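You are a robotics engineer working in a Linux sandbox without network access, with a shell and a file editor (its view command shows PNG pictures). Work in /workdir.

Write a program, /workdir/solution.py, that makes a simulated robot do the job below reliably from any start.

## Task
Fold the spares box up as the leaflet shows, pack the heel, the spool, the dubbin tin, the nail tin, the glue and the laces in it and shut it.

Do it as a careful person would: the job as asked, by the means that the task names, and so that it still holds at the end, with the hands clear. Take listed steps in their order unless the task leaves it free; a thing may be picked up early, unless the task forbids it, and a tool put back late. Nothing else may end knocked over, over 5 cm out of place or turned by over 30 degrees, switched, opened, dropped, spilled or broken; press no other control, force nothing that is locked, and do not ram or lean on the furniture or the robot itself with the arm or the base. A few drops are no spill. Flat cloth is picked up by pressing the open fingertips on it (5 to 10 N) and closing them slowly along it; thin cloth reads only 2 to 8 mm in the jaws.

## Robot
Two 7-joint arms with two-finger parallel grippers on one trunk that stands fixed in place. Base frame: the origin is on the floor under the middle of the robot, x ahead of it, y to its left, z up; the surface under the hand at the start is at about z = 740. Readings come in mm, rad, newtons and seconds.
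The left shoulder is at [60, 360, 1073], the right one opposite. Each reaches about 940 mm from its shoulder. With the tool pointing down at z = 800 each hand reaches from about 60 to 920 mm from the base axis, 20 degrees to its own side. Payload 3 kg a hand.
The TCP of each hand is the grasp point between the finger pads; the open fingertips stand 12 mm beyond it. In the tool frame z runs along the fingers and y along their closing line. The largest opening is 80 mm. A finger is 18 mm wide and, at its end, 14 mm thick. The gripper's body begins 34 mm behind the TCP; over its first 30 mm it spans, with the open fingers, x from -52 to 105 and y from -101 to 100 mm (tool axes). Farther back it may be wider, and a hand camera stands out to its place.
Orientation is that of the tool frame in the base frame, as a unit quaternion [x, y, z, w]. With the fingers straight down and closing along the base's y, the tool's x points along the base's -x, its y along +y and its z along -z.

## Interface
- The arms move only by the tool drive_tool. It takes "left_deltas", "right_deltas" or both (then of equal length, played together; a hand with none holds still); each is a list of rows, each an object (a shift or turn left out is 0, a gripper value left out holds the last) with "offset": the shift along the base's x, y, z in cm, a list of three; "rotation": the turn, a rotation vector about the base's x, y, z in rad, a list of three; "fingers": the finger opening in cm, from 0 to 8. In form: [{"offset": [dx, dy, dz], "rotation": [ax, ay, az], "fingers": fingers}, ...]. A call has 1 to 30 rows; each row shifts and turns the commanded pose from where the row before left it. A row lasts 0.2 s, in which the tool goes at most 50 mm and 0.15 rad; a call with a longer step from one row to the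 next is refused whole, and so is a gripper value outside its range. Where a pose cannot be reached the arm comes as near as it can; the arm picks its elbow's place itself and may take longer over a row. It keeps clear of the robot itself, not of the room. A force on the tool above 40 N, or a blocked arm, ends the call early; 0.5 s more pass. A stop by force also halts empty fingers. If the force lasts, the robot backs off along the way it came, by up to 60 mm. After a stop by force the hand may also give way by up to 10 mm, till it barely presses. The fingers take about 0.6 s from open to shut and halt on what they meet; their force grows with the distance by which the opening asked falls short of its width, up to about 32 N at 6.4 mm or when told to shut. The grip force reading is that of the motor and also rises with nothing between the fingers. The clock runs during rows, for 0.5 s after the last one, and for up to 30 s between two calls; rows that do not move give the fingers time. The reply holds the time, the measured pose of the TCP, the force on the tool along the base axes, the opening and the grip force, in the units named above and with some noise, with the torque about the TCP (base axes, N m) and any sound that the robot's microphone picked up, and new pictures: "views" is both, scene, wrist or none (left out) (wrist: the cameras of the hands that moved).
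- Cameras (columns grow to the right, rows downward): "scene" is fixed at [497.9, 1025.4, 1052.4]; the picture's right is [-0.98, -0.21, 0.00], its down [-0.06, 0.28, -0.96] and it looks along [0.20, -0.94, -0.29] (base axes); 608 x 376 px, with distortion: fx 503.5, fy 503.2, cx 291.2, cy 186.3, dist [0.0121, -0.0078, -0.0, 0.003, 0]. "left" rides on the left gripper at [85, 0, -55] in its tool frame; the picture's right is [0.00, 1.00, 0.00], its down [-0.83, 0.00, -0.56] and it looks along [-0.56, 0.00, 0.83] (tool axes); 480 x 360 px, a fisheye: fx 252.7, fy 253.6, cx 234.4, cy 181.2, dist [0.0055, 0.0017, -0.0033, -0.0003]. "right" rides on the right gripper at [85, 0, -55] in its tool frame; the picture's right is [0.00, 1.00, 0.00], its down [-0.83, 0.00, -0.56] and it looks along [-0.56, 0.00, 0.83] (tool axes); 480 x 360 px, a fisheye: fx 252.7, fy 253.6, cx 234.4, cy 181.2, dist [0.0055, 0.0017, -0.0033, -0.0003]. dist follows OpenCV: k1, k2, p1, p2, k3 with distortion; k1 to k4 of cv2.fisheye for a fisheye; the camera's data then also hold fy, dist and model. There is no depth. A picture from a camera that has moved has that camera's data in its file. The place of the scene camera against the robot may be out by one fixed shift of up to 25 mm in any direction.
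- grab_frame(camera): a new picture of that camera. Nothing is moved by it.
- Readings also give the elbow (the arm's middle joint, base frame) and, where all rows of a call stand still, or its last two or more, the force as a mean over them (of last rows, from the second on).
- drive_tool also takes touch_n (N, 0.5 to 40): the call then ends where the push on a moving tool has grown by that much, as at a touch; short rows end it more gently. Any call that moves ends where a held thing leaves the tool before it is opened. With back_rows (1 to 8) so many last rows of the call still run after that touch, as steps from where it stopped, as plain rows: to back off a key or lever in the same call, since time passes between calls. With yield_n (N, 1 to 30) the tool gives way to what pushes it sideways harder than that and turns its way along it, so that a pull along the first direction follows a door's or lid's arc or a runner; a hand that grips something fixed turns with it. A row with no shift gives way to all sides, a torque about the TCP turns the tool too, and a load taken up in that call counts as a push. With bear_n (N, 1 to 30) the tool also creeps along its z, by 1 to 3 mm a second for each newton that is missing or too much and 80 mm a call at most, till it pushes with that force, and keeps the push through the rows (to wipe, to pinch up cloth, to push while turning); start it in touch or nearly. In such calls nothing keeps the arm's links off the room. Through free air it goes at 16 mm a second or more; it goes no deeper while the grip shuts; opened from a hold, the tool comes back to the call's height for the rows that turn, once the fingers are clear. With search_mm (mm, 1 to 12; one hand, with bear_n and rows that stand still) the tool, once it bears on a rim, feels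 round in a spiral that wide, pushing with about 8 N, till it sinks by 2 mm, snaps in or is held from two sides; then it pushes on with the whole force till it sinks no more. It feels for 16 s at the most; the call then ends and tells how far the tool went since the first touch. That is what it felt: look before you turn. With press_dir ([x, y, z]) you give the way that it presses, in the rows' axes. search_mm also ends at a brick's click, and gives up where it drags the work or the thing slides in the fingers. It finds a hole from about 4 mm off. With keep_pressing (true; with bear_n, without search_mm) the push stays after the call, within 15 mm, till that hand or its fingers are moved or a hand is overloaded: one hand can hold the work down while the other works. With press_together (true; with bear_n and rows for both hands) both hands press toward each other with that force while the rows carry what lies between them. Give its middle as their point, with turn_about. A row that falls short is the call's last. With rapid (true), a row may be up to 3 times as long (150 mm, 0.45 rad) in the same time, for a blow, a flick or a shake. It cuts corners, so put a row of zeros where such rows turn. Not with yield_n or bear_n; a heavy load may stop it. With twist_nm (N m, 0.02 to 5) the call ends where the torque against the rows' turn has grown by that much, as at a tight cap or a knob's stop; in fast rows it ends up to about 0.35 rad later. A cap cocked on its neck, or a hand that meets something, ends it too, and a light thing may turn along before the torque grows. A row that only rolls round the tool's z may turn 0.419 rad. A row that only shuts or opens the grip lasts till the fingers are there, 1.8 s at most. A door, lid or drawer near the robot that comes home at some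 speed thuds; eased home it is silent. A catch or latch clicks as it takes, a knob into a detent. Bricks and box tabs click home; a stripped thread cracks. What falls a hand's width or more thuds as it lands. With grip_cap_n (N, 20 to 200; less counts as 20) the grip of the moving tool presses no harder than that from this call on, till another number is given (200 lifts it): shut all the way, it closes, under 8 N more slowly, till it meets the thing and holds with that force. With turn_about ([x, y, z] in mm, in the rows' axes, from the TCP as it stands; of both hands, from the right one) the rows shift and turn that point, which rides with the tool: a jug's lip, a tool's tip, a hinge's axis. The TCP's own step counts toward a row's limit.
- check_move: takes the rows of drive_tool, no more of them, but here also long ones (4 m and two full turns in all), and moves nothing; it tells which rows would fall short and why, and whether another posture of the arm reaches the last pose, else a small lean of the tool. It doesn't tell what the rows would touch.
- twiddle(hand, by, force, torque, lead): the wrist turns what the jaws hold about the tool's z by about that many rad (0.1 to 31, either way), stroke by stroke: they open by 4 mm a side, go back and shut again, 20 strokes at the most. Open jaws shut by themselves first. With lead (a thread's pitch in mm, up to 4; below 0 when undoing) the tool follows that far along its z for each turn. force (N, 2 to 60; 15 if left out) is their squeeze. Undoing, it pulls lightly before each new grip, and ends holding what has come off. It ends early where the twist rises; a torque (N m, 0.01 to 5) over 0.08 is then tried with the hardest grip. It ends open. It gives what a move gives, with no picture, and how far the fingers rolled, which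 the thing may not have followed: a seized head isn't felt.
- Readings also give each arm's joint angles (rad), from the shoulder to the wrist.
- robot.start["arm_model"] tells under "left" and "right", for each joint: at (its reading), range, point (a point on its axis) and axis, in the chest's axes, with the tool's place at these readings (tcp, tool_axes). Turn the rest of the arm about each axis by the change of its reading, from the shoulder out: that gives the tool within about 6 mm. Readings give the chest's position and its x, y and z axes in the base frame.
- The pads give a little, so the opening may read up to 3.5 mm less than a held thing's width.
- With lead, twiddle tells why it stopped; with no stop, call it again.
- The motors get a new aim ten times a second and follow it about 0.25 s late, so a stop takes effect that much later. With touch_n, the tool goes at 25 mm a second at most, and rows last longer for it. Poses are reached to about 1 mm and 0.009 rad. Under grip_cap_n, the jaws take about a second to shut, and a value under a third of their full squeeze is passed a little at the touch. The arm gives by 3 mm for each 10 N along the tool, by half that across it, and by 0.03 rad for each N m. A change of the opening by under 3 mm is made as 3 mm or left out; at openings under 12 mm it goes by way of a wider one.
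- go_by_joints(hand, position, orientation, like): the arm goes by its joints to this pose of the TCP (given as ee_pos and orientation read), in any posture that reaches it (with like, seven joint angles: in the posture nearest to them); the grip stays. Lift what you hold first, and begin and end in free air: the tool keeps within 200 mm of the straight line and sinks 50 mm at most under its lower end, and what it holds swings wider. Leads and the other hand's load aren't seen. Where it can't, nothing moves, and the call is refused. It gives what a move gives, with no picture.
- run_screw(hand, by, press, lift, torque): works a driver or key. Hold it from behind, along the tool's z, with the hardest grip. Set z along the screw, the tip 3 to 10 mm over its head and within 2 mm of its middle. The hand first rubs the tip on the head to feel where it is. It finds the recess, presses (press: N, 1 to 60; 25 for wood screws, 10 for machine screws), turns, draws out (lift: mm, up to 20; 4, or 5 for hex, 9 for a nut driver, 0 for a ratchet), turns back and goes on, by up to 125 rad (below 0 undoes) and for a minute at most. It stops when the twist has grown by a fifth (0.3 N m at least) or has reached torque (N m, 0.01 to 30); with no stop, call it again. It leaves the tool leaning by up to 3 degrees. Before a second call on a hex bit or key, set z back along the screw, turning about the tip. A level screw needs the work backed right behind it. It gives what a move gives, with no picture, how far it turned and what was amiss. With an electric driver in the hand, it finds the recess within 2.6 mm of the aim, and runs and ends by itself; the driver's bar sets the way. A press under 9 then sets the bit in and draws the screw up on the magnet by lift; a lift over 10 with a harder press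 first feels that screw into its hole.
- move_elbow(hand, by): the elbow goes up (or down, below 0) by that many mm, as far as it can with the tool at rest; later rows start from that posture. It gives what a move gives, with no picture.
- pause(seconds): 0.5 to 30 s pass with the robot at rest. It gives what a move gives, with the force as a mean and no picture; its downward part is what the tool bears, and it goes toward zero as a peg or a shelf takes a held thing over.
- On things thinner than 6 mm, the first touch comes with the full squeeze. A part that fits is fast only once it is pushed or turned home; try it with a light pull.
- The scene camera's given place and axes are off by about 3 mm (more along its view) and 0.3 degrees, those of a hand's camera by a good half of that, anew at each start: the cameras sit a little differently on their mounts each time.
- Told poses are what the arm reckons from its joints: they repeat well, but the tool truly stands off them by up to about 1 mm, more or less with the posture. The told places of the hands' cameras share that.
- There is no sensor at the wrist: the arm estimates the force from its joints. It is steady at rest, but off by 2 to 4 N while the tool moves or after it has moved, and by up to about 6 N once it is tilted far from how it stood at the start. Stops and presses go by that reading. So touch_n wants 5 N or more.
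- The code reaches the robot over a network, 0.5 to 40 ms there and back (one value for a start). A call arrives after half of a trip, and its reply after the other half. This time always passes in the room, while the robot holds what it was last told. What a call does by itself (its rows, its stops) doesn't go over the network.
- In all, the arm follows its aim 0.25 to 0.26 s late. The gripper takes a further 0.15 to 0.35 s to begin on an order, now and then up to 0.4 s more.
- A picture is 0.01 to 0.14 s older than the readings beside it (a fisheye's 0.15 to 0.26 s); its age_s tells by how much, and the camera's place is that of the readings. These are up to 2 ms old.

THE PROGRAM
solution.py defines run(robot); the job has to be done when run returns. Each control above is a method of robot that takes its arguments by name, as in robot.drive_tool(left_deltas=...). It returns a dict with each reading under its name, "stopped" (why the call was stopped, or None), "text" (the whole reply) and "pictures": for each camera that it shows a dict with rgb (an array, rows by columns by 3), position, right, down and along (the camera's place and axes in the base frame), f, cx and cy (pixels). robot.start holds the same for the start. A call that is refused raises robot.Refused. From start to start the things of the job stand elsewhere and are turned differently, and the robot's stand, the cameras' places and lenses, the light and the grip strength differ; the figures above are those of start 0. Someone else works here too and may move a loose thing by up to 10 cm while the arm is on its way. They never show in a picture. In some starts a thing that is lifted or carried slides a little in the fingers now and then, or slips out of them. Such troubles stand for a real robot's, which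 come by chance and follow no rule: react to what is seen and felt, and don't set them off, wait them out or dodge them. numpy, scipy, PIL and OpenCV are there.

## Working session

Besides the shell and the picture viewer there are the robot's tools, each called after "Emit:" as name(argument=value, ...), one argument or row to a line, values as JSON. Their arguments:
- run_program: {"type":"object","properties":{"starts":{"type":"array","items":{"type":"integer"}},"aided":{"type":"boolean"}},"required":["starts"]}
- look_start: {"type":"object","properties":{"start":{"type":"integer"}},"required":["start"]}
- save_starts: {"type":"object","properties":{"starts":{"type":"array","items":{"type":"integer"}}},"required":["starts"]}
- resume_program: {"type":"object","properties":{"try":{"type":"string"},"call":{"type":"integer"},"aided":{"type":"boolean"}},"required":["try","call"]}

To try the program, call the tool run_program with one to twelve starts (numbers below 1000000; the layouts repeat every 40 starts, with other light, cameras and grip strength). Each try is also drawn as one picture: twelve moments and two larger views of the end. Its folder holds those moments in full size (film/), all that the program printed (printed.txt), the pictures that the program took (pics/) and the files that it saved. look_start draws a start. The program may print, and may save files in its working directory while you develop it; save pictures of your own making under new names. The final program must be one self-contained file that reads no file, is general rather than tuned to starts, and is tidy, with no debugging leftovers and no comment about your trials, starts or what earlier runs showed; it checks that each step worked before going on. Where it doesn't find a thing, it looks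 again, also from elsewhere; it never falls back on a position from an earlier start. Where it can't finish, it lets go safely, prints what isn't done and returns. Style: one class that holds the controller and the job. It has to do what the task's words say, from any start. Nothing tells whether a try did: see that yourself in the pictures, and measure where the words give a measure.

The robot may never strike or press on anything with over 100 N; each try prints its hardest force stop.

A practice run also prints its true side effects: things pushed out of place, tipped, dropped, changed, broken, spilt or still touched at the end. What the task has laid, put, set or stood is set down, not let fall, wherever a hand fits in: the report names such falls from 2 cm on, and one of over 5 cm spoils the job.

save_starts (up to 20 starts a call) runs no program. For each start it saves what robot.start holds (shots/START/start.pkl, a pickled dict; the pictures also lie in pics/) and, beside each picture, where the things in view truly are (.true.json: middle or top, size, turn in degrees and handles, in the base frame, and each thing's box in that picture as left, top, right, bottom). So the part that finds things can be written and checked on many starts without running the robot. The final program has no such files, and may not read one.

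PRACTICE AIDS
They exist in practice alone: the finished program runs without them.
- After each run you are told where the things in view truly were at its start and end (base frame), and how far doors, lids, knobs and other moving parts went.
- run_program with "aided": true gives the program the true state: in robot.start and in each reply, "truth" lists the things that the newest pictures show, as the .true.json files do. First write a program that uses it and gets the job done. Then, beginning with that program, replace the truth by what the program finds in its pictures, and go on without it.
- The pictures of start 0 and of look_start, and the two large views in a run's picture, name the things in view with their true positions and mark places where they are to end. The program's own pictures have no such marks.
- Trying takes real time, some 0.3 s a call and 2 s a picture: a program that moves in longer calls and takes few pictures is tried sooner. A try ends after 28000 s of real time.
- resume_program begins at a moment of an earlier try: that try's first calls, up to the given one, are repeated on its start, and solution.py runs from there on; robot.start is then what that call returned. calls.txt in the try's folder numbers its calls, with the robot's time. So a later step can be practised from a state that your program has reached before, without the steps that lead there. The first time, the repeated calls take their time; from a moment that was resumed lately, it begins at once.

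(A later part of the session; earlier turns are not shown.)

```bash
cd /workdir && cat vision.py
```

```text
    # Seeing

    def develop(self, hand, reply):
        """A hand camera's picture with its colours taken against the table's grey and the hand itself masked out."""
        picture = dict(reply['pictures'][hand], hand=hand)
        rgb = cv2.GaussianBlur(picture['rgb'].astype(np.float32), (0, 0), 0.8) + 6
        red, green, blue = np.log(rgb).transpose(2, 0, 1)
        hue = np.dstack([red - blue, green - (red + blue) / 2])
        axes = np.array([picture['right'], picture['down'], picture['along']])
        rows, columns = np.indices(red.shape)
        clear = np.hypot((columns - picture['cx']) / picture['f'], (rows - picture['cy']) / picture['fy']) < 1.0
        half = self.reading[f'{hand}_width'] / 2
        fingers = [[(x, sign * (half + y), z) for x in (-13, 13) for y, z in ((-2, 14), (14, 14), (30, -22), (30, -36), (-2, -36))]
                   for sign in (1, -1)]
        body = [(22, y, -31) for y in range(-110, 111, 10)] + [(22, y, -80) for y in range(110, -111, -10)]
        view = np.array([[0, 1, 0], [-0.83, 0, -0.56], [-0.56, 0, 0.83]])
        parts = [project(picture, picture['position'] + (np.array(part) - (85, 0, -55)) @ view.T @ axes, np.zeros(6))
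                 for part in (*fingers, body)]
        clear &= ~fill(red.shape, [cv2.convexHull(part.astype(np.float32))[:, 0] for part in parts[:2]] + parts[2:])
        if hand not in self.grey:
            grey = vec(-0.1, 0.02)
            for reach in (0.2, 0.16, 0.12, 0.08, 0.08):
                grey = np.median(hue[clear & (np.linalg.norm(hue - grey, axis=2) < reach)], axis=0)
            self.grey[hand] = grey
        warm, tint = (hue - self.grey[hand]).transpose(2, 0, 1)
        picture.update(clear=clear, warm=warm, tint=tint, light=(red + green + blue) / 3,
                       brown=rgb[..., 0] - rgb[..., 2] * np.exp(self.grey[hand][0]),
                       card=(warm > 0.28) & (warm < 1.0) & (np.abs(tint - 0.08 * warm) < 0.1))
        return picture

    def pixels(self, picture, points):
        return project(picture, points, self.mount[picture['hand']])

    def mismatch(self, pictures, shape):
        """The share by which the folded blank's silhouette and the card in the pictures differ."""
        under, upper, _ = folded(shape)
        wrong = seen = 0
        for picture in pictures:
            card, clear = picture['card'][::2, ::2], picture['clear'][::2, ::2]
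            drawn = fill(card.shape, np.split(self.pixels(picture, (under + upper) / 2) / 2, RIM_ENDS))
            wrong += np.count_nonzero((drawn ^ card) & clear)
            seen += np.count_nonzero(card & clear)
        return wrong / max(seen, 1)

    def outline_matches(self, picture, shape, reach):
        """Pairs the silhouette's points with the card's edge nearby: point numbers, normals and pixels found."""
        under, upper, normals = folded(shape)
        low, high = self.pixels(picture, under), self.pixels(picture, upper)
        drawn = fill(picture['card'].shape, np.split(low, RIM_ENDS) + np.split(high, RIM_ENDS))
        along = np.vstack([np.roll(part, -1, axis=0) - part for part in np.split(high, RIM_ENDS)])
        across = along[:, ::-1] * (1, -1) / (np.linalg.norm(along, axis=1, keepdims=True) + 1e-9)
        across *= np.sign(np.sum(across * (self.pixels(picture, upper + normals) - high), axis=1, keepdims=True))
        on_top = np.sum((high - low) * across, axis=1) > 0
        steps = np.arange(-reach - 2, reach + 2.1, 0.5)
        lines = np.where(on_top[:, None], high, low)[:, None] + steps[:, None] * across[:, None]
        brown, card = sample(picture['brown'], lines), sample(picture['card'], lines)
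        drop = (brown[:, 2:-6] - brown[:, 6:-2]) * (card[:, :-8] > 0.5) * (card[:, 8:] < 0.5)
        weight = np.maximum(drop - 0.6 * drop.max(axis=1, keepdims=True), 0)
        offset = weight @ steps[4:-4] / (weight.sum(axis=1) + 1e-9)
        good = (normals.any(axis=1) & (drop.max(axis=1) > 6) & (sample(picture['clear'], lines).min(axis=1) > 0.9)
                & (sample(drawn, lines)[:, steps >= 2.5].max(axis=1) < 0.5))
        found = lines[:, len(steps) // 2] + offset[:, None] * across
        return np.flatnonzero(good) + len(under) * on_top[good], across[good], found[good]

    def refine(self, pictures, shape, creases, calibrate=False):
        """Least squares on the silhouette's edges for the box's place, the named creases and the cameras' mounts."""
        keys = ['x', 'y', 'yaw', *creases]
        first = np.concatenate([[shape[key] for key in keys], self.mount[LEFT], self.mount[RIGHT]])
        spread = np.concatenate([[20, 20, 5], [8] * len(creases), 2 * ([3, 3, 4, 0.4, 0.4, 0.4] if calibrate else [1e-3] * 6)])
        count = len(first) if calibrate else len(keys)

        def unpack(values):
            return {**shape, **dict(zip(keys, values))}, {LEFT: values[-12:-6], RIGHT: values[-6:]}

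        def misses(values, matches):
            trial, mount = unpack(values)
            points = np.vstack(folded(trial)[:2])
            return np.concatenate([np.sum((project(picture, points[index], mount[picture['hand']]) - found) * across, axis=1)
                                   for picture, (index, across, found) in zip(pictures, matches)])

        values = first.copy()
        for reach in (9, 9, 6, 4, 3, 3) if calibrate else (6, 4, 3, 3):
            matches = [self.outline_matches(picture, unpack(values)[0], reach) for picture in pictures]
            miss = misses(values, matches)
            slope = np.array([misses(values + 0.05 * step, matches) - miss for step in np.eye(len(values))[:count]]).T / 0.05
            weighted = slope.T / (1 + (4 * miss / reach) ** 2) / 4
            firmness = spread[:count] ** -2.0
            values[:count] -= np.linalg.solve(weighted @ slope + np.diag(firmness), weighted @ miss + firmness * (values - first)[:count])
            self.mount = unpack(values.copy())[1]
        return unpack(values)[0], misses(values, matches)

    def top_view(self, picture, image):
        """An image laid out on the table's map."""
        return sample(image, self.pixels(picture, MAP))

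    def first_guess(self, pictures):
        """The flat blank's rough place, from the largest patch of card on the table."""
        card = sum(self.top_view(picture, picture['card'] & picture['clear']) for picture in pictures) > 0.5
        count, labels, stats, _ = cv2.connectedComponentsWithStats(card.astype(np.uint8))
        if count < 2:
            return None
        middle = MAP[labels == 1 + np.argmax(stats[1:, cv2.CC_STAT_AREA])].mean(axis=0)
        guesses = [dict(dict.fromkeys(CREASES, 0.0), x=middle[0] + 55 * sin(yaw), y=middle[1] - 55 * cos(yaw), yaw=yaw)
                   for yaw in range(-160, 181, 20)]
        guesses.sort(key=lambda guess: self.mismatch(pictures, guess))
        fits = [descend(lambda shape: self.mismatch(pictures, shape), guess, {'x': 16, 'y': 16, 'yaw': 6}, 3) for guess in guesses[:3]]
        return min(fits, key=lambda fit: fit[0])[1]

    def photograph(self, views, jaws=0):
        """Takes the hands to their views, each a base-frame place and a yaw, and a picture from each."""
        goals = {hand: self.to_box((vec(x, y, TABLE + z), posture(yaw))) for hand, (x, y, z, yaw) in views.items()}
        self.travel(goals, jaws=jaws, rest=2)
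        return [self.develop(hand, self.robot.grab_frame(camera=hand)) for hand in views]

    def photograph_box(self, shape, aside=0):
        x = np.clip(shape['x'], 480, 600) + aside
        behind, height = (300, 270) if shape['inner wall'] > 70 else (240, 230)
        return self.photograph({LEFT: (x, shape['y'] + behind, height, -90), RIGHT: (x, shape['y'] - 200, 230, 90)})

    def adopt(self, shape, misses):
        """Takes a fitted shape as the box's, if enough of its outline was found where it should be."""
        if len(misses) < 90 or np.median(np.abs(misses)) > 0.8:
            return False
        self.shape, self.origin, self.axes = shape, vec(shape['x'], shape['y'], TABLE), turn(Z, shape['yaw'])
        return True

    def locate(self, expected):
        """Finds the box's place and the angles of its creases; expected holds what the last step should have made."""
        hoped = {**self.shape, **expected}
        creases = [name for name in CREASES if name in expected or abs(self.shape[name]) > 4 and name not in self.settled]
        steps = {'x': 4, 'y': 4, 'yaw': 2, **dict.fromkeys(creases, 8)}
        for aside in (0, -60, 60):
            pictures = self.photograph_box(hoped, aside)
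            fits = [descend(lambda shape: self.mismatch(pictures, shape) + 1e-4 * sum(abs(shape[name] - guess[name]) for name in creases),
                            guess, steps, 2) for guess in (hoped, self.shape)]
            shape, misses = self.refine(pictures, min(fits, key=lambda fit: fit[0])[1], creases)
            if self.adopt(shape, misses):
                return pictures
            hoped = {**hoped, 'x': shape['x'], 'y': shape['y'], 'yaw': shape['yaw']}
        raise RuntimeError("the box can't be made out")

    def survey(self):
        """Finds the blank, the table's edge, the leaflet and the spares, and calibrates both cameras on the blank."""
        first = [self.develop(hand, self.robot.start) for hand in SIDE]
        pictures = first
        for aside in (0, -60, 60):
            guess = self.first_guess(pictures)
            x, y = (min(guess['x'], 600), guess['y']) if guess else (550, 200)
            wide = self.photograph({LEFT: (x - 40 + aside, y + 60, 260, 0), RIGHT: (560 + aside, -300, 300, 90)}, jaws=80)
            pictures = wide
            guess = self.first_guess(wide)
            if guess:
                pictures = wide + self.photograph_box(guess, aside)
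                if self.adopt(*self.refine(pictures, guess, [], calibrate=True)):
                    break
        else:
            raise RuntimeError("the blank can't be found")
        self.map_table(*wide)
        for name in SPARES:
            self.spot(name, [wide[1], pictures[3], first[1], wide[0]])

    def level_view(self, picture):
        """A picture's channels laid out on the table's map, with the local medians of light and warmth."""
        if 'level' not in picture:
            view = {key: self.top_view(picture, picture[key]) for key in ('light', 'warm', 'tint')}
            seen = view['seen'] = self.top_view(picture, picture['clear']) > 0.9
            for key in ('light', 'warm'):
                middle = np.median(view[key][seen])
                coarse = np.clip(np.where(seen, view[key] - middle, 0) * 80 + 128, 0, 255).astype(np.uint8)
                view[f'usual {key}'] = (cv2.medianBlur(coarse, 61) - 128.0) / 80 + middle
            picture['level'] = view
        return picture['level']

    def map_table(self, left, right):
        """The table's front edge, what lies or can't be seen on the right, and the ground that the leaflet stands on."""
        view = self.level_view(right)
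        strip = (MAP[0, :, 1] > -420) & (MAP[0, :, 1] < -120)
        step = sum(np.median(np.abs(view[key][4:, strip] - view[key][:-4, strip]), axis=1) for key in ('light', 'warm'))
        step *= (MAP[2:-2, 0, 0] < self.shape['x'] - 100) & (view['seen'][2:-2, strip].mean(axis=1) > 0.6)
        self.table_edge = MAP[np.flatnonzero(step > np.clip(0.5 * step.max(), 0.06, 0.12)).max(initial=0), 0, 0]
        odd = (np.abs(view['light'] - view['usual light']) > 0.15) | (np.abs(view['warm'] - view['usual warm']) > 0.12)
        self.clutter = odd | ~view['seen'] | (view['warm'] < -0.17) | (MAP[..., 0] < self.table_edge)

        evidence = []
        for view in map(self.level_view, (left, right)):
            rise = cv2.filter2D(view['light'], -1, np.sign(np.arange(-6.0, 7))[:, None] / 6)
            plain = cv2.erode((view['seen'] & (view['warm'] < 0.28)).astype(np.uint8), np.ones((9, 1)))
            evidence.append(np.where(plain, np.clip(rise, 0, 0.4) - 0.06, np.nan))
        evidence = np.nan_to_num(np.fmax(*evidence))
        behind = (MAP[..., 0] > self.shape['x'] + 150) & (np.abs(MAP[..., 1] - self.shape['y']) < 150)
        fits = []
        for yaw in range(-20, 21, 2):
            end = 105 * vec(cos(yaw), -sin(yaw))
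            line = cv2.line(np.zeros((211, 211)), *(tuple(int(round(105 + sign * part)) for part in end) for sign in (1, -1)), 1)
            score = np.where(behind, cv2.filter2D(evidence, -1, line), 0)
            fits.append((score.max(), yaw, MAP.reshape(-1, 3)[score.argmax()]))
        _, yaw, middle = max(fits, key=lambda fit: fit[0])
        self.leaflet = (middle[:2] + np.array([(0, 215), (0, -215), (300, -215), (300, 215)]) @ turn(Z, yaw)[:2, :2].T).astype(np.float32)

    def likeness(self, name, view):
        """How strongly each cell of a level view shows a spare's colour; about 1 at the spare's rim."""
        warm, tint, contrast = view['warm'], view['tint'], view['light'] - view['usual light']
        return view['seen'] * {
            'heel': -contrast / 0.45 * (np.abs(warm - 0.1) < 0.28) * (np.abs(tint + 0.04) < 0.11),
            'glue': np.minimum(warm / 0.7, tint / 0.2),
            'laces': -warm / 0.3,
            'dubbin tin': tint / 0.13 * (warm < 0.35),
            'nail tin': -tint / 0.12 * (warm > 0.3),
            'spool': contrast / 0.2 * (np.abs(warm - 0.1) < 0.2) * (np.abs(tint) < 0.08),
        }[name]

    def fit_spare(self, name, picture, cells):
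        """Fits a spare's silhouette to a patch of the map: the share that differs, its place and its yaw."""
        outline, heights = np.array(SPARES[name][0], float), SPARES[name][1]
        camera = picture['position'] + self.mount[picture['hand']][:3] @ [picture['right'], picture['down'], picture['along']]
        above, corner = camera[2] - TABLE, cells.mean(axis=0) - 60
        patch = fill((120, 120), [cv2.convexHull((cells - corner).astype(np.float32))[:, 0]])
        valid = sample(self.level_view(picture)['seen'], (np.dstack(np.indices((120, 120))) + corner[::-1] - MAP[0, 0, 1::-1]) / CELL) > 0.5

        def differ(fit):
            points = outline @ turn(Z, fit['yaw'])[:2, :2].T + (fit['x'], fit['y']) - camera[:2]
            points = np.vstack([points * above / (above - z) for z in heights]) + camera[:2] - corner
            drawn = fill(patch.shape, [cv2.convexHull(points.astype(np.float32))[:, 0]])
            return (np.count_nonzero((drawn ^ patch) & valid) + 0.2 * np.count_nonzero(drawn & ~valid)) / np.count_nonzero(drawn | patch)

        x, y = camera[:2] + (corner + 60 - camera[:2]) * (1 - np.mean(heights) / above)
        guesses = sorted(({'x': x, 'y': y, 'yaw': yaw} for yaw in range(0, 360, 15)), key=differ)
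        share, fit = min((descend(differ, guess, {'x': 2, 'y': 2, 'yaw': 8}, 2) for guess in guesses[:4 if name == 'heel' else 1]),
                         key=lambda fit: fit[0])
        return share, vec(fit['x'], fit['y'], TABLE), fit['yaw']

    def find(self, name, picture):
        """The patch of a spare's colour on the work table that has its shape best, as fit_spare gives it."""
        view = self.level_view(picture)
        likeness = self.likeness(name, view)
        area = cv2.contourArea(np.array(SPARES[name][0], np.float32)) / CELL ** 2
        fits = [(1.0, None, 0.0)]
        for level in (0.7, 1.0, 1.3):
            mask = cv2.morphologyEx((likeness > level).astype(np.uint8), cv2.MORPH_CLOSE, np.ones((5, 5)))
            _, labels, stats, _ = cv2.connectedComponentsWithStats(mask)
            for label in np.flatnonzero((stats[:, cv2.CC_STAT_AREA] > 0.4 * area) & (stats[:, cv2.CC_STAT_AREA] < 2.5 * area)):
                patch = labels == label
                middle = MAP[patch].mean(axis=0)
                on_table = middle[0] > self.table_edge and np.median(view['usual warm'][patch]) > -0.17
                if on_table and cv2.pointPolygonTest(self.leaflet, tuple(middle[:2]), False) < 0:
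                    fits.append(self.fit_spare(name, picture, MAP[patch][:, :2]))
        return min(fits, key=lambda fit: fit[0])

    def spot(self, name, pictures):
        """Notes where the pictures show a spare, and tells whether they do."""
        share, place, yaw = min((self.find(name, picture) for picture in pictures), key=lambda fit: fit[0])
        if share < 0.2:
            self.places[name] = place, yaw
        return share < 0.2

    def view_of(self, place, height):
        """The right hand's view of a place, drawn in to where the arm reaches."""
        offset = place - RIGHT_SHOULDER
        x, y, _ = RIGHT_SHOULDER + offset * min(1, (REACH - 30) / np.linalg.norm(offset))
        return {RIGHT: (min(x, self.leaflet[:, 0].min() - 70), y, height, 90)}

    def sight(self, name):
        """Finds a spare from close above. Where it isn't any more, the right hand searches the table."""
        lookouts = [vec(x, y, TABLE) for y in (-250, -50, -400) for x in (self.table_edge + 100, self.table_edge + 320)]
        for _ in range(len(lookouts) + 3):
            if name in self.places:
                before = self.places.pop(name)[0]
                if self.spot(name, self.photograph(self.view_of(before, 130), jaws=80)):
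                    if np.linalg.norm(self.places[name][0] - before) < 30:
                        return
            elif lookouts:
                self.spot(name, self.photograph(self.view_of(lookouts.pop(0), 280), jaws=80))
        raise RuntimeError(f"the {name} can't be found")
```

```bash
cd /workdir && cat dbg.py; cat x1.py; cat build.sh sm.sh; ls runs | tail -15
```

```text
# ---- practice only ----
import sys, time, pickle, traceback
np.set_printoptions(precision=1, suppress=True, linewidth=200)
LOG = open('log.txt', 'w')
def print(*a): LOG.write(' '.join(str(x) for x in a) + '\n'); LOG.flush()
NAMES = {n: 'spares box ' + {'flap': 'lid flap'}.get(n, n.replace('near', 'left').replace('far', 'right').replace('wing', 'lid wing')) for n in CREASES}
def short(n): return ''.join(w[0] for w in n.split()).upper() + ('l' if n == 'flap' else '')
class Spy:
    def __init__(s, robot): s.r = robot; s.start = robot.start; s.Refused = robot.Refused; s.T = {}; s.n = 0; s.note(robot.start); s.last = robot.start
    def note(s, r):
        for t in r.get('truth', []): s.T[t['name']] = dict(t, n=s.n)
        return r
    def grab_frame(s, **k): s.n += 1; return s.note(s.r.grab_frame(**k))
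    def drive_tool(s, **k):
        s.n += 1; r = s.last = s.r.drive_tool(**k)
        f = sys._getframe(1)
        while f.f_code.co_name in ('drive', 'move', 'shift', 'stay', 'travel', 'press', 'release', 'carry'): f = f.f_back
        stop = r['stopped'] or ''
        TR.write('%d %.0f %s:%d %s %s %s\n' % (s.n, r['time_s'], f.f_code.co_name, f.f_lineno, ' | '.join('%s %s F%s w%.1f' % (h[0], s.job.to_box((np.array(r[h + '_ee_pos']), np.eye(3)))[0], (s.job.axes.T @ r[h + '_ft_force']).round(), r[h + '_width']) for h in SIDE if h + '_deltas' in k), stop[:90], r.get('heard') or '')); TR.flush()
        if stop and 'as was asked' not in stop: print('  STOP call', s.n, f.f_code.co_name, stop[:120])
        if r.get('heard'): print('  heard', r['heard'], f.f_code.co_name)
        return r
TR = open('trace.txt', 'w')
class Debug(BoxPacker):
    def develop(s, hand, reply):
        p = BoxPacker.develop(s, hand, reply); p['n'] = s.robot.n
        with open('pics.pkl', 'ab') as f: pickle.dump((s.robot.n, hand, s.reading[hand + '_width'], reply['pictures'][hand], dict(s.robot.T), sys._getframe(3).f_code.co_name), f)
        return p
    def save(s):
        pickle.dump({k: v for k, v in s.__dict__.items() if k not in ('robot', 'reading', 'clutter')}, open('state_%03d.pkl' % s.robot.n, 'wb'))
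    def adopt(s, shape, misses):
        ok = BoxPacker.adopt(s, shape, misses); T = s.robot.T; b = T.get('spares box')
        txt = ' '.join('%s=%.0f' % (short(n), shape[n]) + ('(%.0f)' % T[NAMES[n]]['now'] if T.get(NAMES[n], {'n': -9})['n'] >= s.robot.n - 1 else '') for n in CREASES if abs(shape[n]) > 4 or abs(T.get(NAMES[n], {}).get('now', 0)) > 4)
        print('%d %.0fs' % (s.robot.n, s.reading['time_s']), 'box' if ok else 'REJECT', '%.0f %.0f %.1f' % (shape['x'], shape['y'], shape['yaw']), 'err %.1f %.1f %.1f' % (shape['x'] - b['centre'][0], shape['y'] - b['centre'][1], shape['yaw'] - b['yaw']) if b else '', 'n%d m%.2f' % (len(misses), np.median(abs(misses))), txt)
        s.save(); return ok
    def map_table(s, *a):
        BoxPacker.map_table(s, *a); l = s.robot.T.get('leaflet')
        print('edge', s.table_edge, 'leaflet', s.leaflet[:, 0].min(), l and (l['centre'][0] - 96, l['yaw']), 'mount', s.mount[LEFT], s.mount[RIGHT])
        cv2.imwrite('clutter.png', s.clutter.astype(np.uint8) * 255)
    def find(s, name, picture):
        r = BoxPacker.find(s, name, picture); s.shares = getattr(s, 'shares', []) + ['%.2f' % r[0]]; return r
    def spot(s, name, pictures):
        s.shares = []; ok = BoxPacker.spot(s, name, pictures); t = s.robot.T.get(name)
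        print('  %d spot' % s.robot.n, name, *s.shares, s.places[name][0][:2] if ok else 'NONE', ('err %s %.0f' % (s.places[name][0][:2] - t['centre'][:2], (s.places[name][1] - t['yaw'] + 90) % 180 - 90) if ok else t['centre']) if t else '')
        return ok
    def step(s, what, *a):
        print('STEP', what, s.robot.n); return BoxPacker.step(s, what, *a)
    def withdraw(s):
        print('  withdraw', s.robot.n, repr(sys.exc_info()[1])[:110]); BoxPacker.withdraw(s)
def run(robot):
    spy = Spy(robot); job = spy.job = Debug(spy)
    try: job.run()
    except Exception: print(traceback.format_exc())
    print('END %.0fs cpu %.0fs' % (job.reading['time_s'], time.process_time()))

import os
def run(robot):
    spy = Spy(robot); s = spy.job = Debug(spy)
    def T(*names): return ' '.join('%.1f' % spy.T[NAMES[n]]['now'] if NAMES[n] in spy.T else '?' for n in names)
    try:
        s.survey(); k = int(abs(s.mount[LEFT][0]) * 1e6) % 2; print('variant', k, os.getcwd())
        def on_end(angle, squeeze): return pad(arc(vec(0, -143.5, 1.5), -V, angle, 53.8 - squeeze), -V, 50)
        s.hold_down(LEFT, (25, 35))
        lift, squeeze = s.bite({RIGHT: lambda squeeze: on_end(0, squeeze)}, {RIGHT: -V}, 7)
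        robot.grab_frame(camera='right')
        print('lift', lift, 'squeeze', squeeze)
        for a in range(0, 59, 4):
            s.move(RIGHT, shifted(on_end(a, squeeze), lift[RIGHT]), pace=3, rest=2); spy.note(s.reading)
            p, ax = s.to_box(s.measured(RIGHT)); e = p + ax @ (TIP + posture(0).T @ -V * s.opening(RIGHT) / 2)
            print('X', a, e[1:], s.force(RIGHT)[1:], s.force(LEFT)[1:], s.opening(RIGHT), T('front wall', 'wall top', 'inner wall'), [spy.T[n]['centre'][1:] for n in ('spares box inner wall',) if n in spy.T], s.to_box(s.measured(LEFT))[0][1])
        s.shift(RIGHT, -40 * V, pace=8); s.withdraw(); s.locate({})
        su = 1; goal = s.origin[:2]
        def on_ear(hand, angle, squeeze):
            out = V * SIDE[hand]
            return pad(arc(vec(su * 144, 0, 1.5) + out * 83.3, out, angle, EAR - squeeze), out, 50)
        lift, squeeze = s.bite({hand: lambda squeeze, hand=hand: on_ear(hand, 0, squeeze) for hand in SIDE}, {hand: V * side for hand, side in SIDE.items()}, 10 + 6 * k)
        robot.grab_frame(camera='scene')
        print('lift', lift, 'squeeze', squeeze)
        for a in range(0, 40, 3):
            s.drive({h: [shifted(on_ear(h, a, squeeze), lift[h])] for h in SIDE}, pace=3, rest=2); spy.note(s.reading)
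            E = []
            for h in SIDE:
                p, ax = s.to_box(s.measured(h)); E.append((p + ax @ (TIP + posture(0).T @ (V * SIDE[h]) * s.opening(h) / 2))[1:])
            print('Y', a, *E, s.force(LEFT)[1:], s.force(RIGHT)[1:], T('far back ear', 'far front ear', 'far side'))
    except Exception: print(traceback.format_exc())
#!/bin/sh
# build.sh [extra.py ...] : solution.py = parts (+ practice files)
cat head.py motion.py vision.py job.py "$@" > solution.py && python3 -m py_compile solution.py && wc -l solution.py
#!/bin/sh
# sm.sh run : what went off plan in each start
for d in runs/$1_*; do echo "== $d"; python3 - $d <<'P'
import sys,re
L=open(sys.argv[1]+'/log.txt').read().split('\n'); last=None; out=[]
for i,l in enumerate(L):
    if l.startswith('STEP'): last=l
    m=re.search(r'err (\S+) (\S+) (\S+) n',l)
    s=re.search(r'spot.*err \[\s*(\S+)\s+(\S+?)\s*\]',l)
    bad=(l and not l.startswith(('STEP','edge','  heard click','The box is','END')) and not m and not s) or 'REJECT' in l or (m and max(abs(float(x)) for x in m.groups())>3) or (s and not l.startswith('  6 ') and max(abs(float(x)) for x in s.groups())>5)
    if m and i+1<len(L) and not L[i+1].startswith(('STEP','edge','The box')) and 'spot' not in L[i+1]: bad=True
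    if bad:
        if last: out.append(last); last=None
        out.append(l[:170])
    if l.startswith(('edge',)): out.append(l[:22])
    if l.startswith(('The box is','END')): out.append(l)
print('\n'.join(out[:28]+out[28:][-3:]))
P
done; date
055_start32
055_start35
056_start20
056_start30
057_start0
057_start1
057_start20
057_start22
057_start29
057_start32
057_start34
057_start35
058_start105
058_start25
058_start65
```

```bash
cd /workdir && for d in runs/058_*; do echo "== $d"; cut -c1-190 $d/log.txt | grep -v spot; done
```

```text
== runs/058_start105
6 8s box 547 176 4.3 err -0.4 0.7 0.3 n534 m0.14 
edge 398.0 leaflet 812.0 None mount [-0.4 -0.4 -2.   0.  -0.1 -0. ] [-0.7  0.6  0.2  0.1  0.1 -0.2]
variant 0 /workdir/runs/058_start105
lift {'right': array([-0. , -0. , -0.3])} squeeze 2.0
X 0 [-199.1    1.2] [-9.3  0.4] [ 0.8 18.2] 51.5 -0.0 -0.0 -0.0 [[2.0, 741.0]] 38.50227334157017
X 4 [-198.9    3.9] [-6.8 -1. ] [ 1.  18.1] 51.4 1.4 0.1 -0.0 [[2.0, 744.0]] 38.60198690457735
X 8 [-198.7    7.3] [-7.3 -1.1] [ 1.  18.1] 51.4 2.4 0.9 0.7 [[3.0, 746.0]] 38.594423482573326
X 12 [-198.4   11.1] [-9.2 -1.5] [ 1.3 18.2] 51.6 3.2 2.1 1.8 [[3.0, 748.0]] 38.69413704558051
X 16 [-197.6   14.9] [-8.2 -0.2] [ 1.4 18. ] 51.6 4.2 3.2 2.8 [[3.0, 751.0]] 38.77872376457969
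X 20 [-196.8   18.2] [-8.7  0.7] [ 1.7 18. ] 51.7 4.9 4.4 3.9 [[4.0, 753.0]] 38.87843732758687
  STOP call 20 run stopped in row 3 (left hand): the force on the tool passed its limit at 40 N (the readings are from after the stop); the
Traceback (most recent call last):
  File "solution.py", line 1165, in run
    s.move(RIGHT, shifted(on_end(a, squeeze), lift[RIGHT]), pace=3, rest=2); spy.note(s.reading)
    ~~~~~~^^^^^^^^^^^^^^^^^^^^^^^^^^^^^^^^^^^^^^^^^^^^^^^^^^^^^^^^^^^^^^^^^
  File "solution.py", line 316, in move
    return self.drive({hand: poses}, **options)
           ~~~~~~~~~~^^^^^^^^^^^^^^^^^^^^^^^^^^
  File "solution.py", line 312, in drive
    raise RuntimeError(stop)
RuntimeError: stopped in row 3 (left hand): the force on the tool passed its limit at 40 N (the readings are from after the stop); the commanded pose is now the measured one

== runs/058_start25
6 8s box 547 174 4.3 err 0.3 -0.9 0.3 n528 m0.16 
edge 398.0 leaflet 812.0 (808.0, -90.0) mount [ 0.8  0.7 -2.   0.   0.1  0. ] [-1.4 -2.1 -0.8  0.   0.2 -0.2]
variant 1 /workdir/runs/058_start25
lift {'right': array([0. , 0. , 0.1])} squeeze 3.1222874665868754
X 0 [-196.7    1.8] [-7.2  1.5] [ 0.2 17.5] 50.4 -0.0 -0.0 -0.0 [[3.0, 741.0]] 39.76014054226971
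X 4 [-196.7    4.3] [-8.7  0.5] [ 0.1 17.5] 50.4 1.2 0.1 -0.0 [[3.0, 743.0]] 39.85242142606872
X 8 [-196.4    8. ] [-7.5 -0.5] [ 0.2 17.7] 50.4 2.5 1.0 0.7 [[3.0, 746.0]] 39.95214413762267
X 12 [-195.9   10.7] [-6.4  0.1] [ 0.3 17.5] 50.4 3.2 1.6 1.3 [[3.0, 748.0]] 39.944702309867765
X 16 [-195.5   14.7] [-7.5  0.3] [ 0.5 17.5] 50.5 4.1 2.7 2.4 [[4.0, 750.0]] 40.044425021421674
X 20 [-194.9   18.3] [-7.8  0.2] [ 0.7 17.5] 50.5 5.1 3.7 3.3 [[4.0, 753.0]] 40.43587403988246
X 24 [-194.    21.8] [-8.5 -0.6] [ 0.9 17.4] 50.7 5.9 4.8 4.3 [[5.0, 755.0]] 40.62787763523539
X 28 [-193.    24.8] [-9.2 -0.4] [ 1.3 17.4] 50.7 6.4 5.9 5.4 [[5.0, 757.0]] 40.7201585190344
X 32 [-191.4   27.7] [-10.2  -0.1] [ 2.1 17.3] 50.9 6.7 7.2 6.7 [[6.0, 759.0]] 40.99700117043146
X 36 [-190.2   30.5] [-11.2   0.2] [ 2.5 17. ] 51.1 7.0 8.5 8.0 [[7.0, 760.0]] 41.1890047657844
X 40 [-188.1   34.2] [-12.    0.9] [ 3.3 17. ] 51.3 7.2 10.4 9.9 [[8.0, 762.0]] 41.7947828628628
X 44 [-179.3   37.3] [-1.4 -0.1] [ 3.1 17.3] 49.6 0.4 -0.4 -0.4 [[5.0, 742.0]] 41.7947828628628
X 48 [-176.6   39.3] [0.7 0.6] [ 3.1 17.4] 49.6 0.4 -0.4 -0.4 [[5.0, 742.0]] 41.7947828628628
X 52 [-174.    41.5] [-0.3  0.6] [ 3.  17.1] 49.6 0.4 -0.4 -0.4 [[5.0, 742.0]] 41.7947828628628
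X 56 [-171.6   43.3] [-0.4  0.2] [ 2.9 17.1] 49.6 0.4 -0.4 -0.4 [[5.0, 742.0]] 41.7947828628628
  withdraw 31 None
41 58s box 549 176 4.3 err 0.6 -0.7 0.3 n231 m0.15 
Traceback (most recent call last):
  File "solution.py", line 1173, in run
    lift, squeeze = s.bite({hand: lambda squeeze, hand=hand: on_ear(hand, 0, squeeze) for hand in SIDE}, {hand: V * side for hand, side in SIDE.items()}, 10 + 6 * k)
                    ~~~~~~^^^^^^^^^^^^^^^^^^^^^^^^^^^^^^^^^^^^^^^^^^^^^^^^^^^^^^^^^^^^^^^^^^^^^^^^^^^^^^^^^^^^^^^^^^^^^^^^^^^^^^^^^^^^^^^^^^^^^^^^^^^^^^^^^^^^^^^^^^^
  File "solution.py", line 819, in bite
    raise RuntimeError('the pads found no edge to bite on')
RuntimeError: the pads found no edge to bite on

== runs/058_start65
6 8s box 547 174 4.3 err 0.3 0.3 0.3 n530 m0.13 
edge 400.0 leaflet 812.0 (808.0, -90.0) mount [-0.6 -0.2  1.1 -0.  -0.   0.1] [-1.4 -0.6 -1.4  0.1  0.  -0.1]
variant 0 /workdir/runs/058_start65
lift {'right': array([-0. , -0. , -0.1])} squeeze 3.5874710016873017
X 0 [-197.     1.2] [-7.1  0.9] [ 0.8 16.9] 51.1 -0.0 -0.0 -0.0 [[3.0, 742.0]] 39.31682870987242
X 4 [-196.8    3.9] [-6.3  0.2] [ 0.9 16.9] 51.1 1.4 0.1 0.0 [[3.0, 744.0]] 39.4937538867397
X 8 [-196.3    7.2] [-6.3 -0.3] [-0.1 18.4] 51.1 2.4 0.9 0.7 [[3.0, 746.0]] 39.4937538867397
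X 12 [-196.1   10.3] [-6.2 -0.2] [-0.2 18.8] 51.1 3.2 1.7 1.3 [[3.0, 748.0]] 39.59347196479187
X 16 [-195.7   14.3] [-6.6  0.3] [-0.1 18.4] 51.3 4.4 2.8 2.4 [[4.0, 751.0]] 39.68568638309838
X 20 [-195.   17.] [-6.9  0. ] [ 0.4 18.4] 51.3 5.0 3.7 3.2 [[4.0, 752.0]] 39.785404461150556
X 24 [-193.9   21.1] [-7.7  0.1] [ 0.4 18.4] 51.5 5.8 4.9 4.4 [[5.0, 755.0]] 39.87761887945703
X 28 [-193.    24.2] [-8.3  0.7] [ 1.8 18.2] 51.8 6.3 6.1 5.6 [[5.0, 757.0]] 40.25398021242869
X 32 [-191.6   27.3] [-10.1   0.5] [ 2.2 18.3] 52.0 6.4 7.7 7.2 [[6.0, 759.0]] 40.44591270878734
X 36 [-189.9   30.7] [-11.3   1.7] [ 3.  18.1] 52.2 6.6 9.4 8.9 [[7.0, 760.0]] 40.7375632831982
X 40 [-187.9   34.3] [-11.8   2.4] [ 3.1 18.2] 52.2 6.6 11.5 10.9 [[8.0, 762.0]] 40.93699943930255
X 44 [-185.9   36.2] [-13.4   3.6] [ 4.2 17.9] 52.4 6.1 13.4 12.9 [[10.0, 763.0]] 41.32836809176559
X 48 [-183.4   39.4] [-13.   3.] [ 4.2 18.1] 52.4 5.7 16.5 14.9 [[11.0, 765.0]] 41.71223308448293
X 52 [-179.7   42.2] [-11.9   3.5] [ 4.2 18. ] 52.0 3.1 25.0 15.3 [[13.0, 765.0]] 41.71223308448293
X 56 [-176.7   43.9] [-10.1   4.1] [ 4.2 18. ] 51.8 1.3 30.9 15.9 [[15.0, 766.0]] 41.71223308448293
  withdraw 31 None
41 58s box 548 178 4.1 err 0.1 0.5 0.1 n222 m0.20 WT=0(10)
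lift {'left': array([0. , 0. , 0.2]), 'right': array([-0. , -0. , -0.3])} squeeze 5.804855313887224
Y 0 [143.1   2. ] [-142.4    1.3] [ 8.7 -0.6] [-9.2  2.1] -0.0 -0.0 -0.0
Y 3 [142.9   3.9] [-142.5    2.7] [ 8.5 -0.5] [-9.8  0.5] 1.9 1.4 -0.0
Y 6 [142.2   7. ] [-142.3    6.2] [ 8.6 -0.2] [-9.5  0.6] 4.9 4.7 -0.0
Y 9 [142.2  10. ] [-141.9    8.7] [8.8 0.7] [-9.8  1.5] 7.8 7.3 -0.0
Y 12 [141.8  13.2] [-141.4   11.9] [8.6 1.5] [-9.4  1.8] 10.9 10.2 -0.0
Y 15 [141.   16.9] [-140.6   14.9] [7.9 0.8] [-9.   2.1] 14.3 13.2 -0.0
Y 18 [140.4  19.8] [-139.8   17.4] [7.9 1.9] [-10.   2.] 17.4 15.9 -0.0
Y 21 [139.4  22.1] [-139.    20.7] [8.1 2. ] [-9.   2.7] 19.8 19.1 -0.0
Y 24 [138.   25.5] [-137.6   24.3] [8.4 2.6] [-9.   3.2] 23.1 22.7 -0.0
Y 27 [136.7  28. ] [-136.6   26.9] [8.8 2.6] [-9.5  4.4] 25.8 25.5 -0.1
Y 30 [135.4  30.8] [-134.8   30. ] [7.8 3. ] [-8.5  3.9] 28.9 28.8 -0.1
Y 33 [134.   33.3] [-133.5   32.5] [7.3 3. ] [-9.9  5. ] 31.8 31.7 -0.1
Y 36 [132.4  36.3] [-132.1   35. ] [6.2 3.9] [-8.9  4.8] 35.0 34.3 -0.1
Y 39 [130.7  38.1] [-130.1   37.3] [6.6 4.2] [-9.6  5.2] 37.3 37.4 -0.1
```

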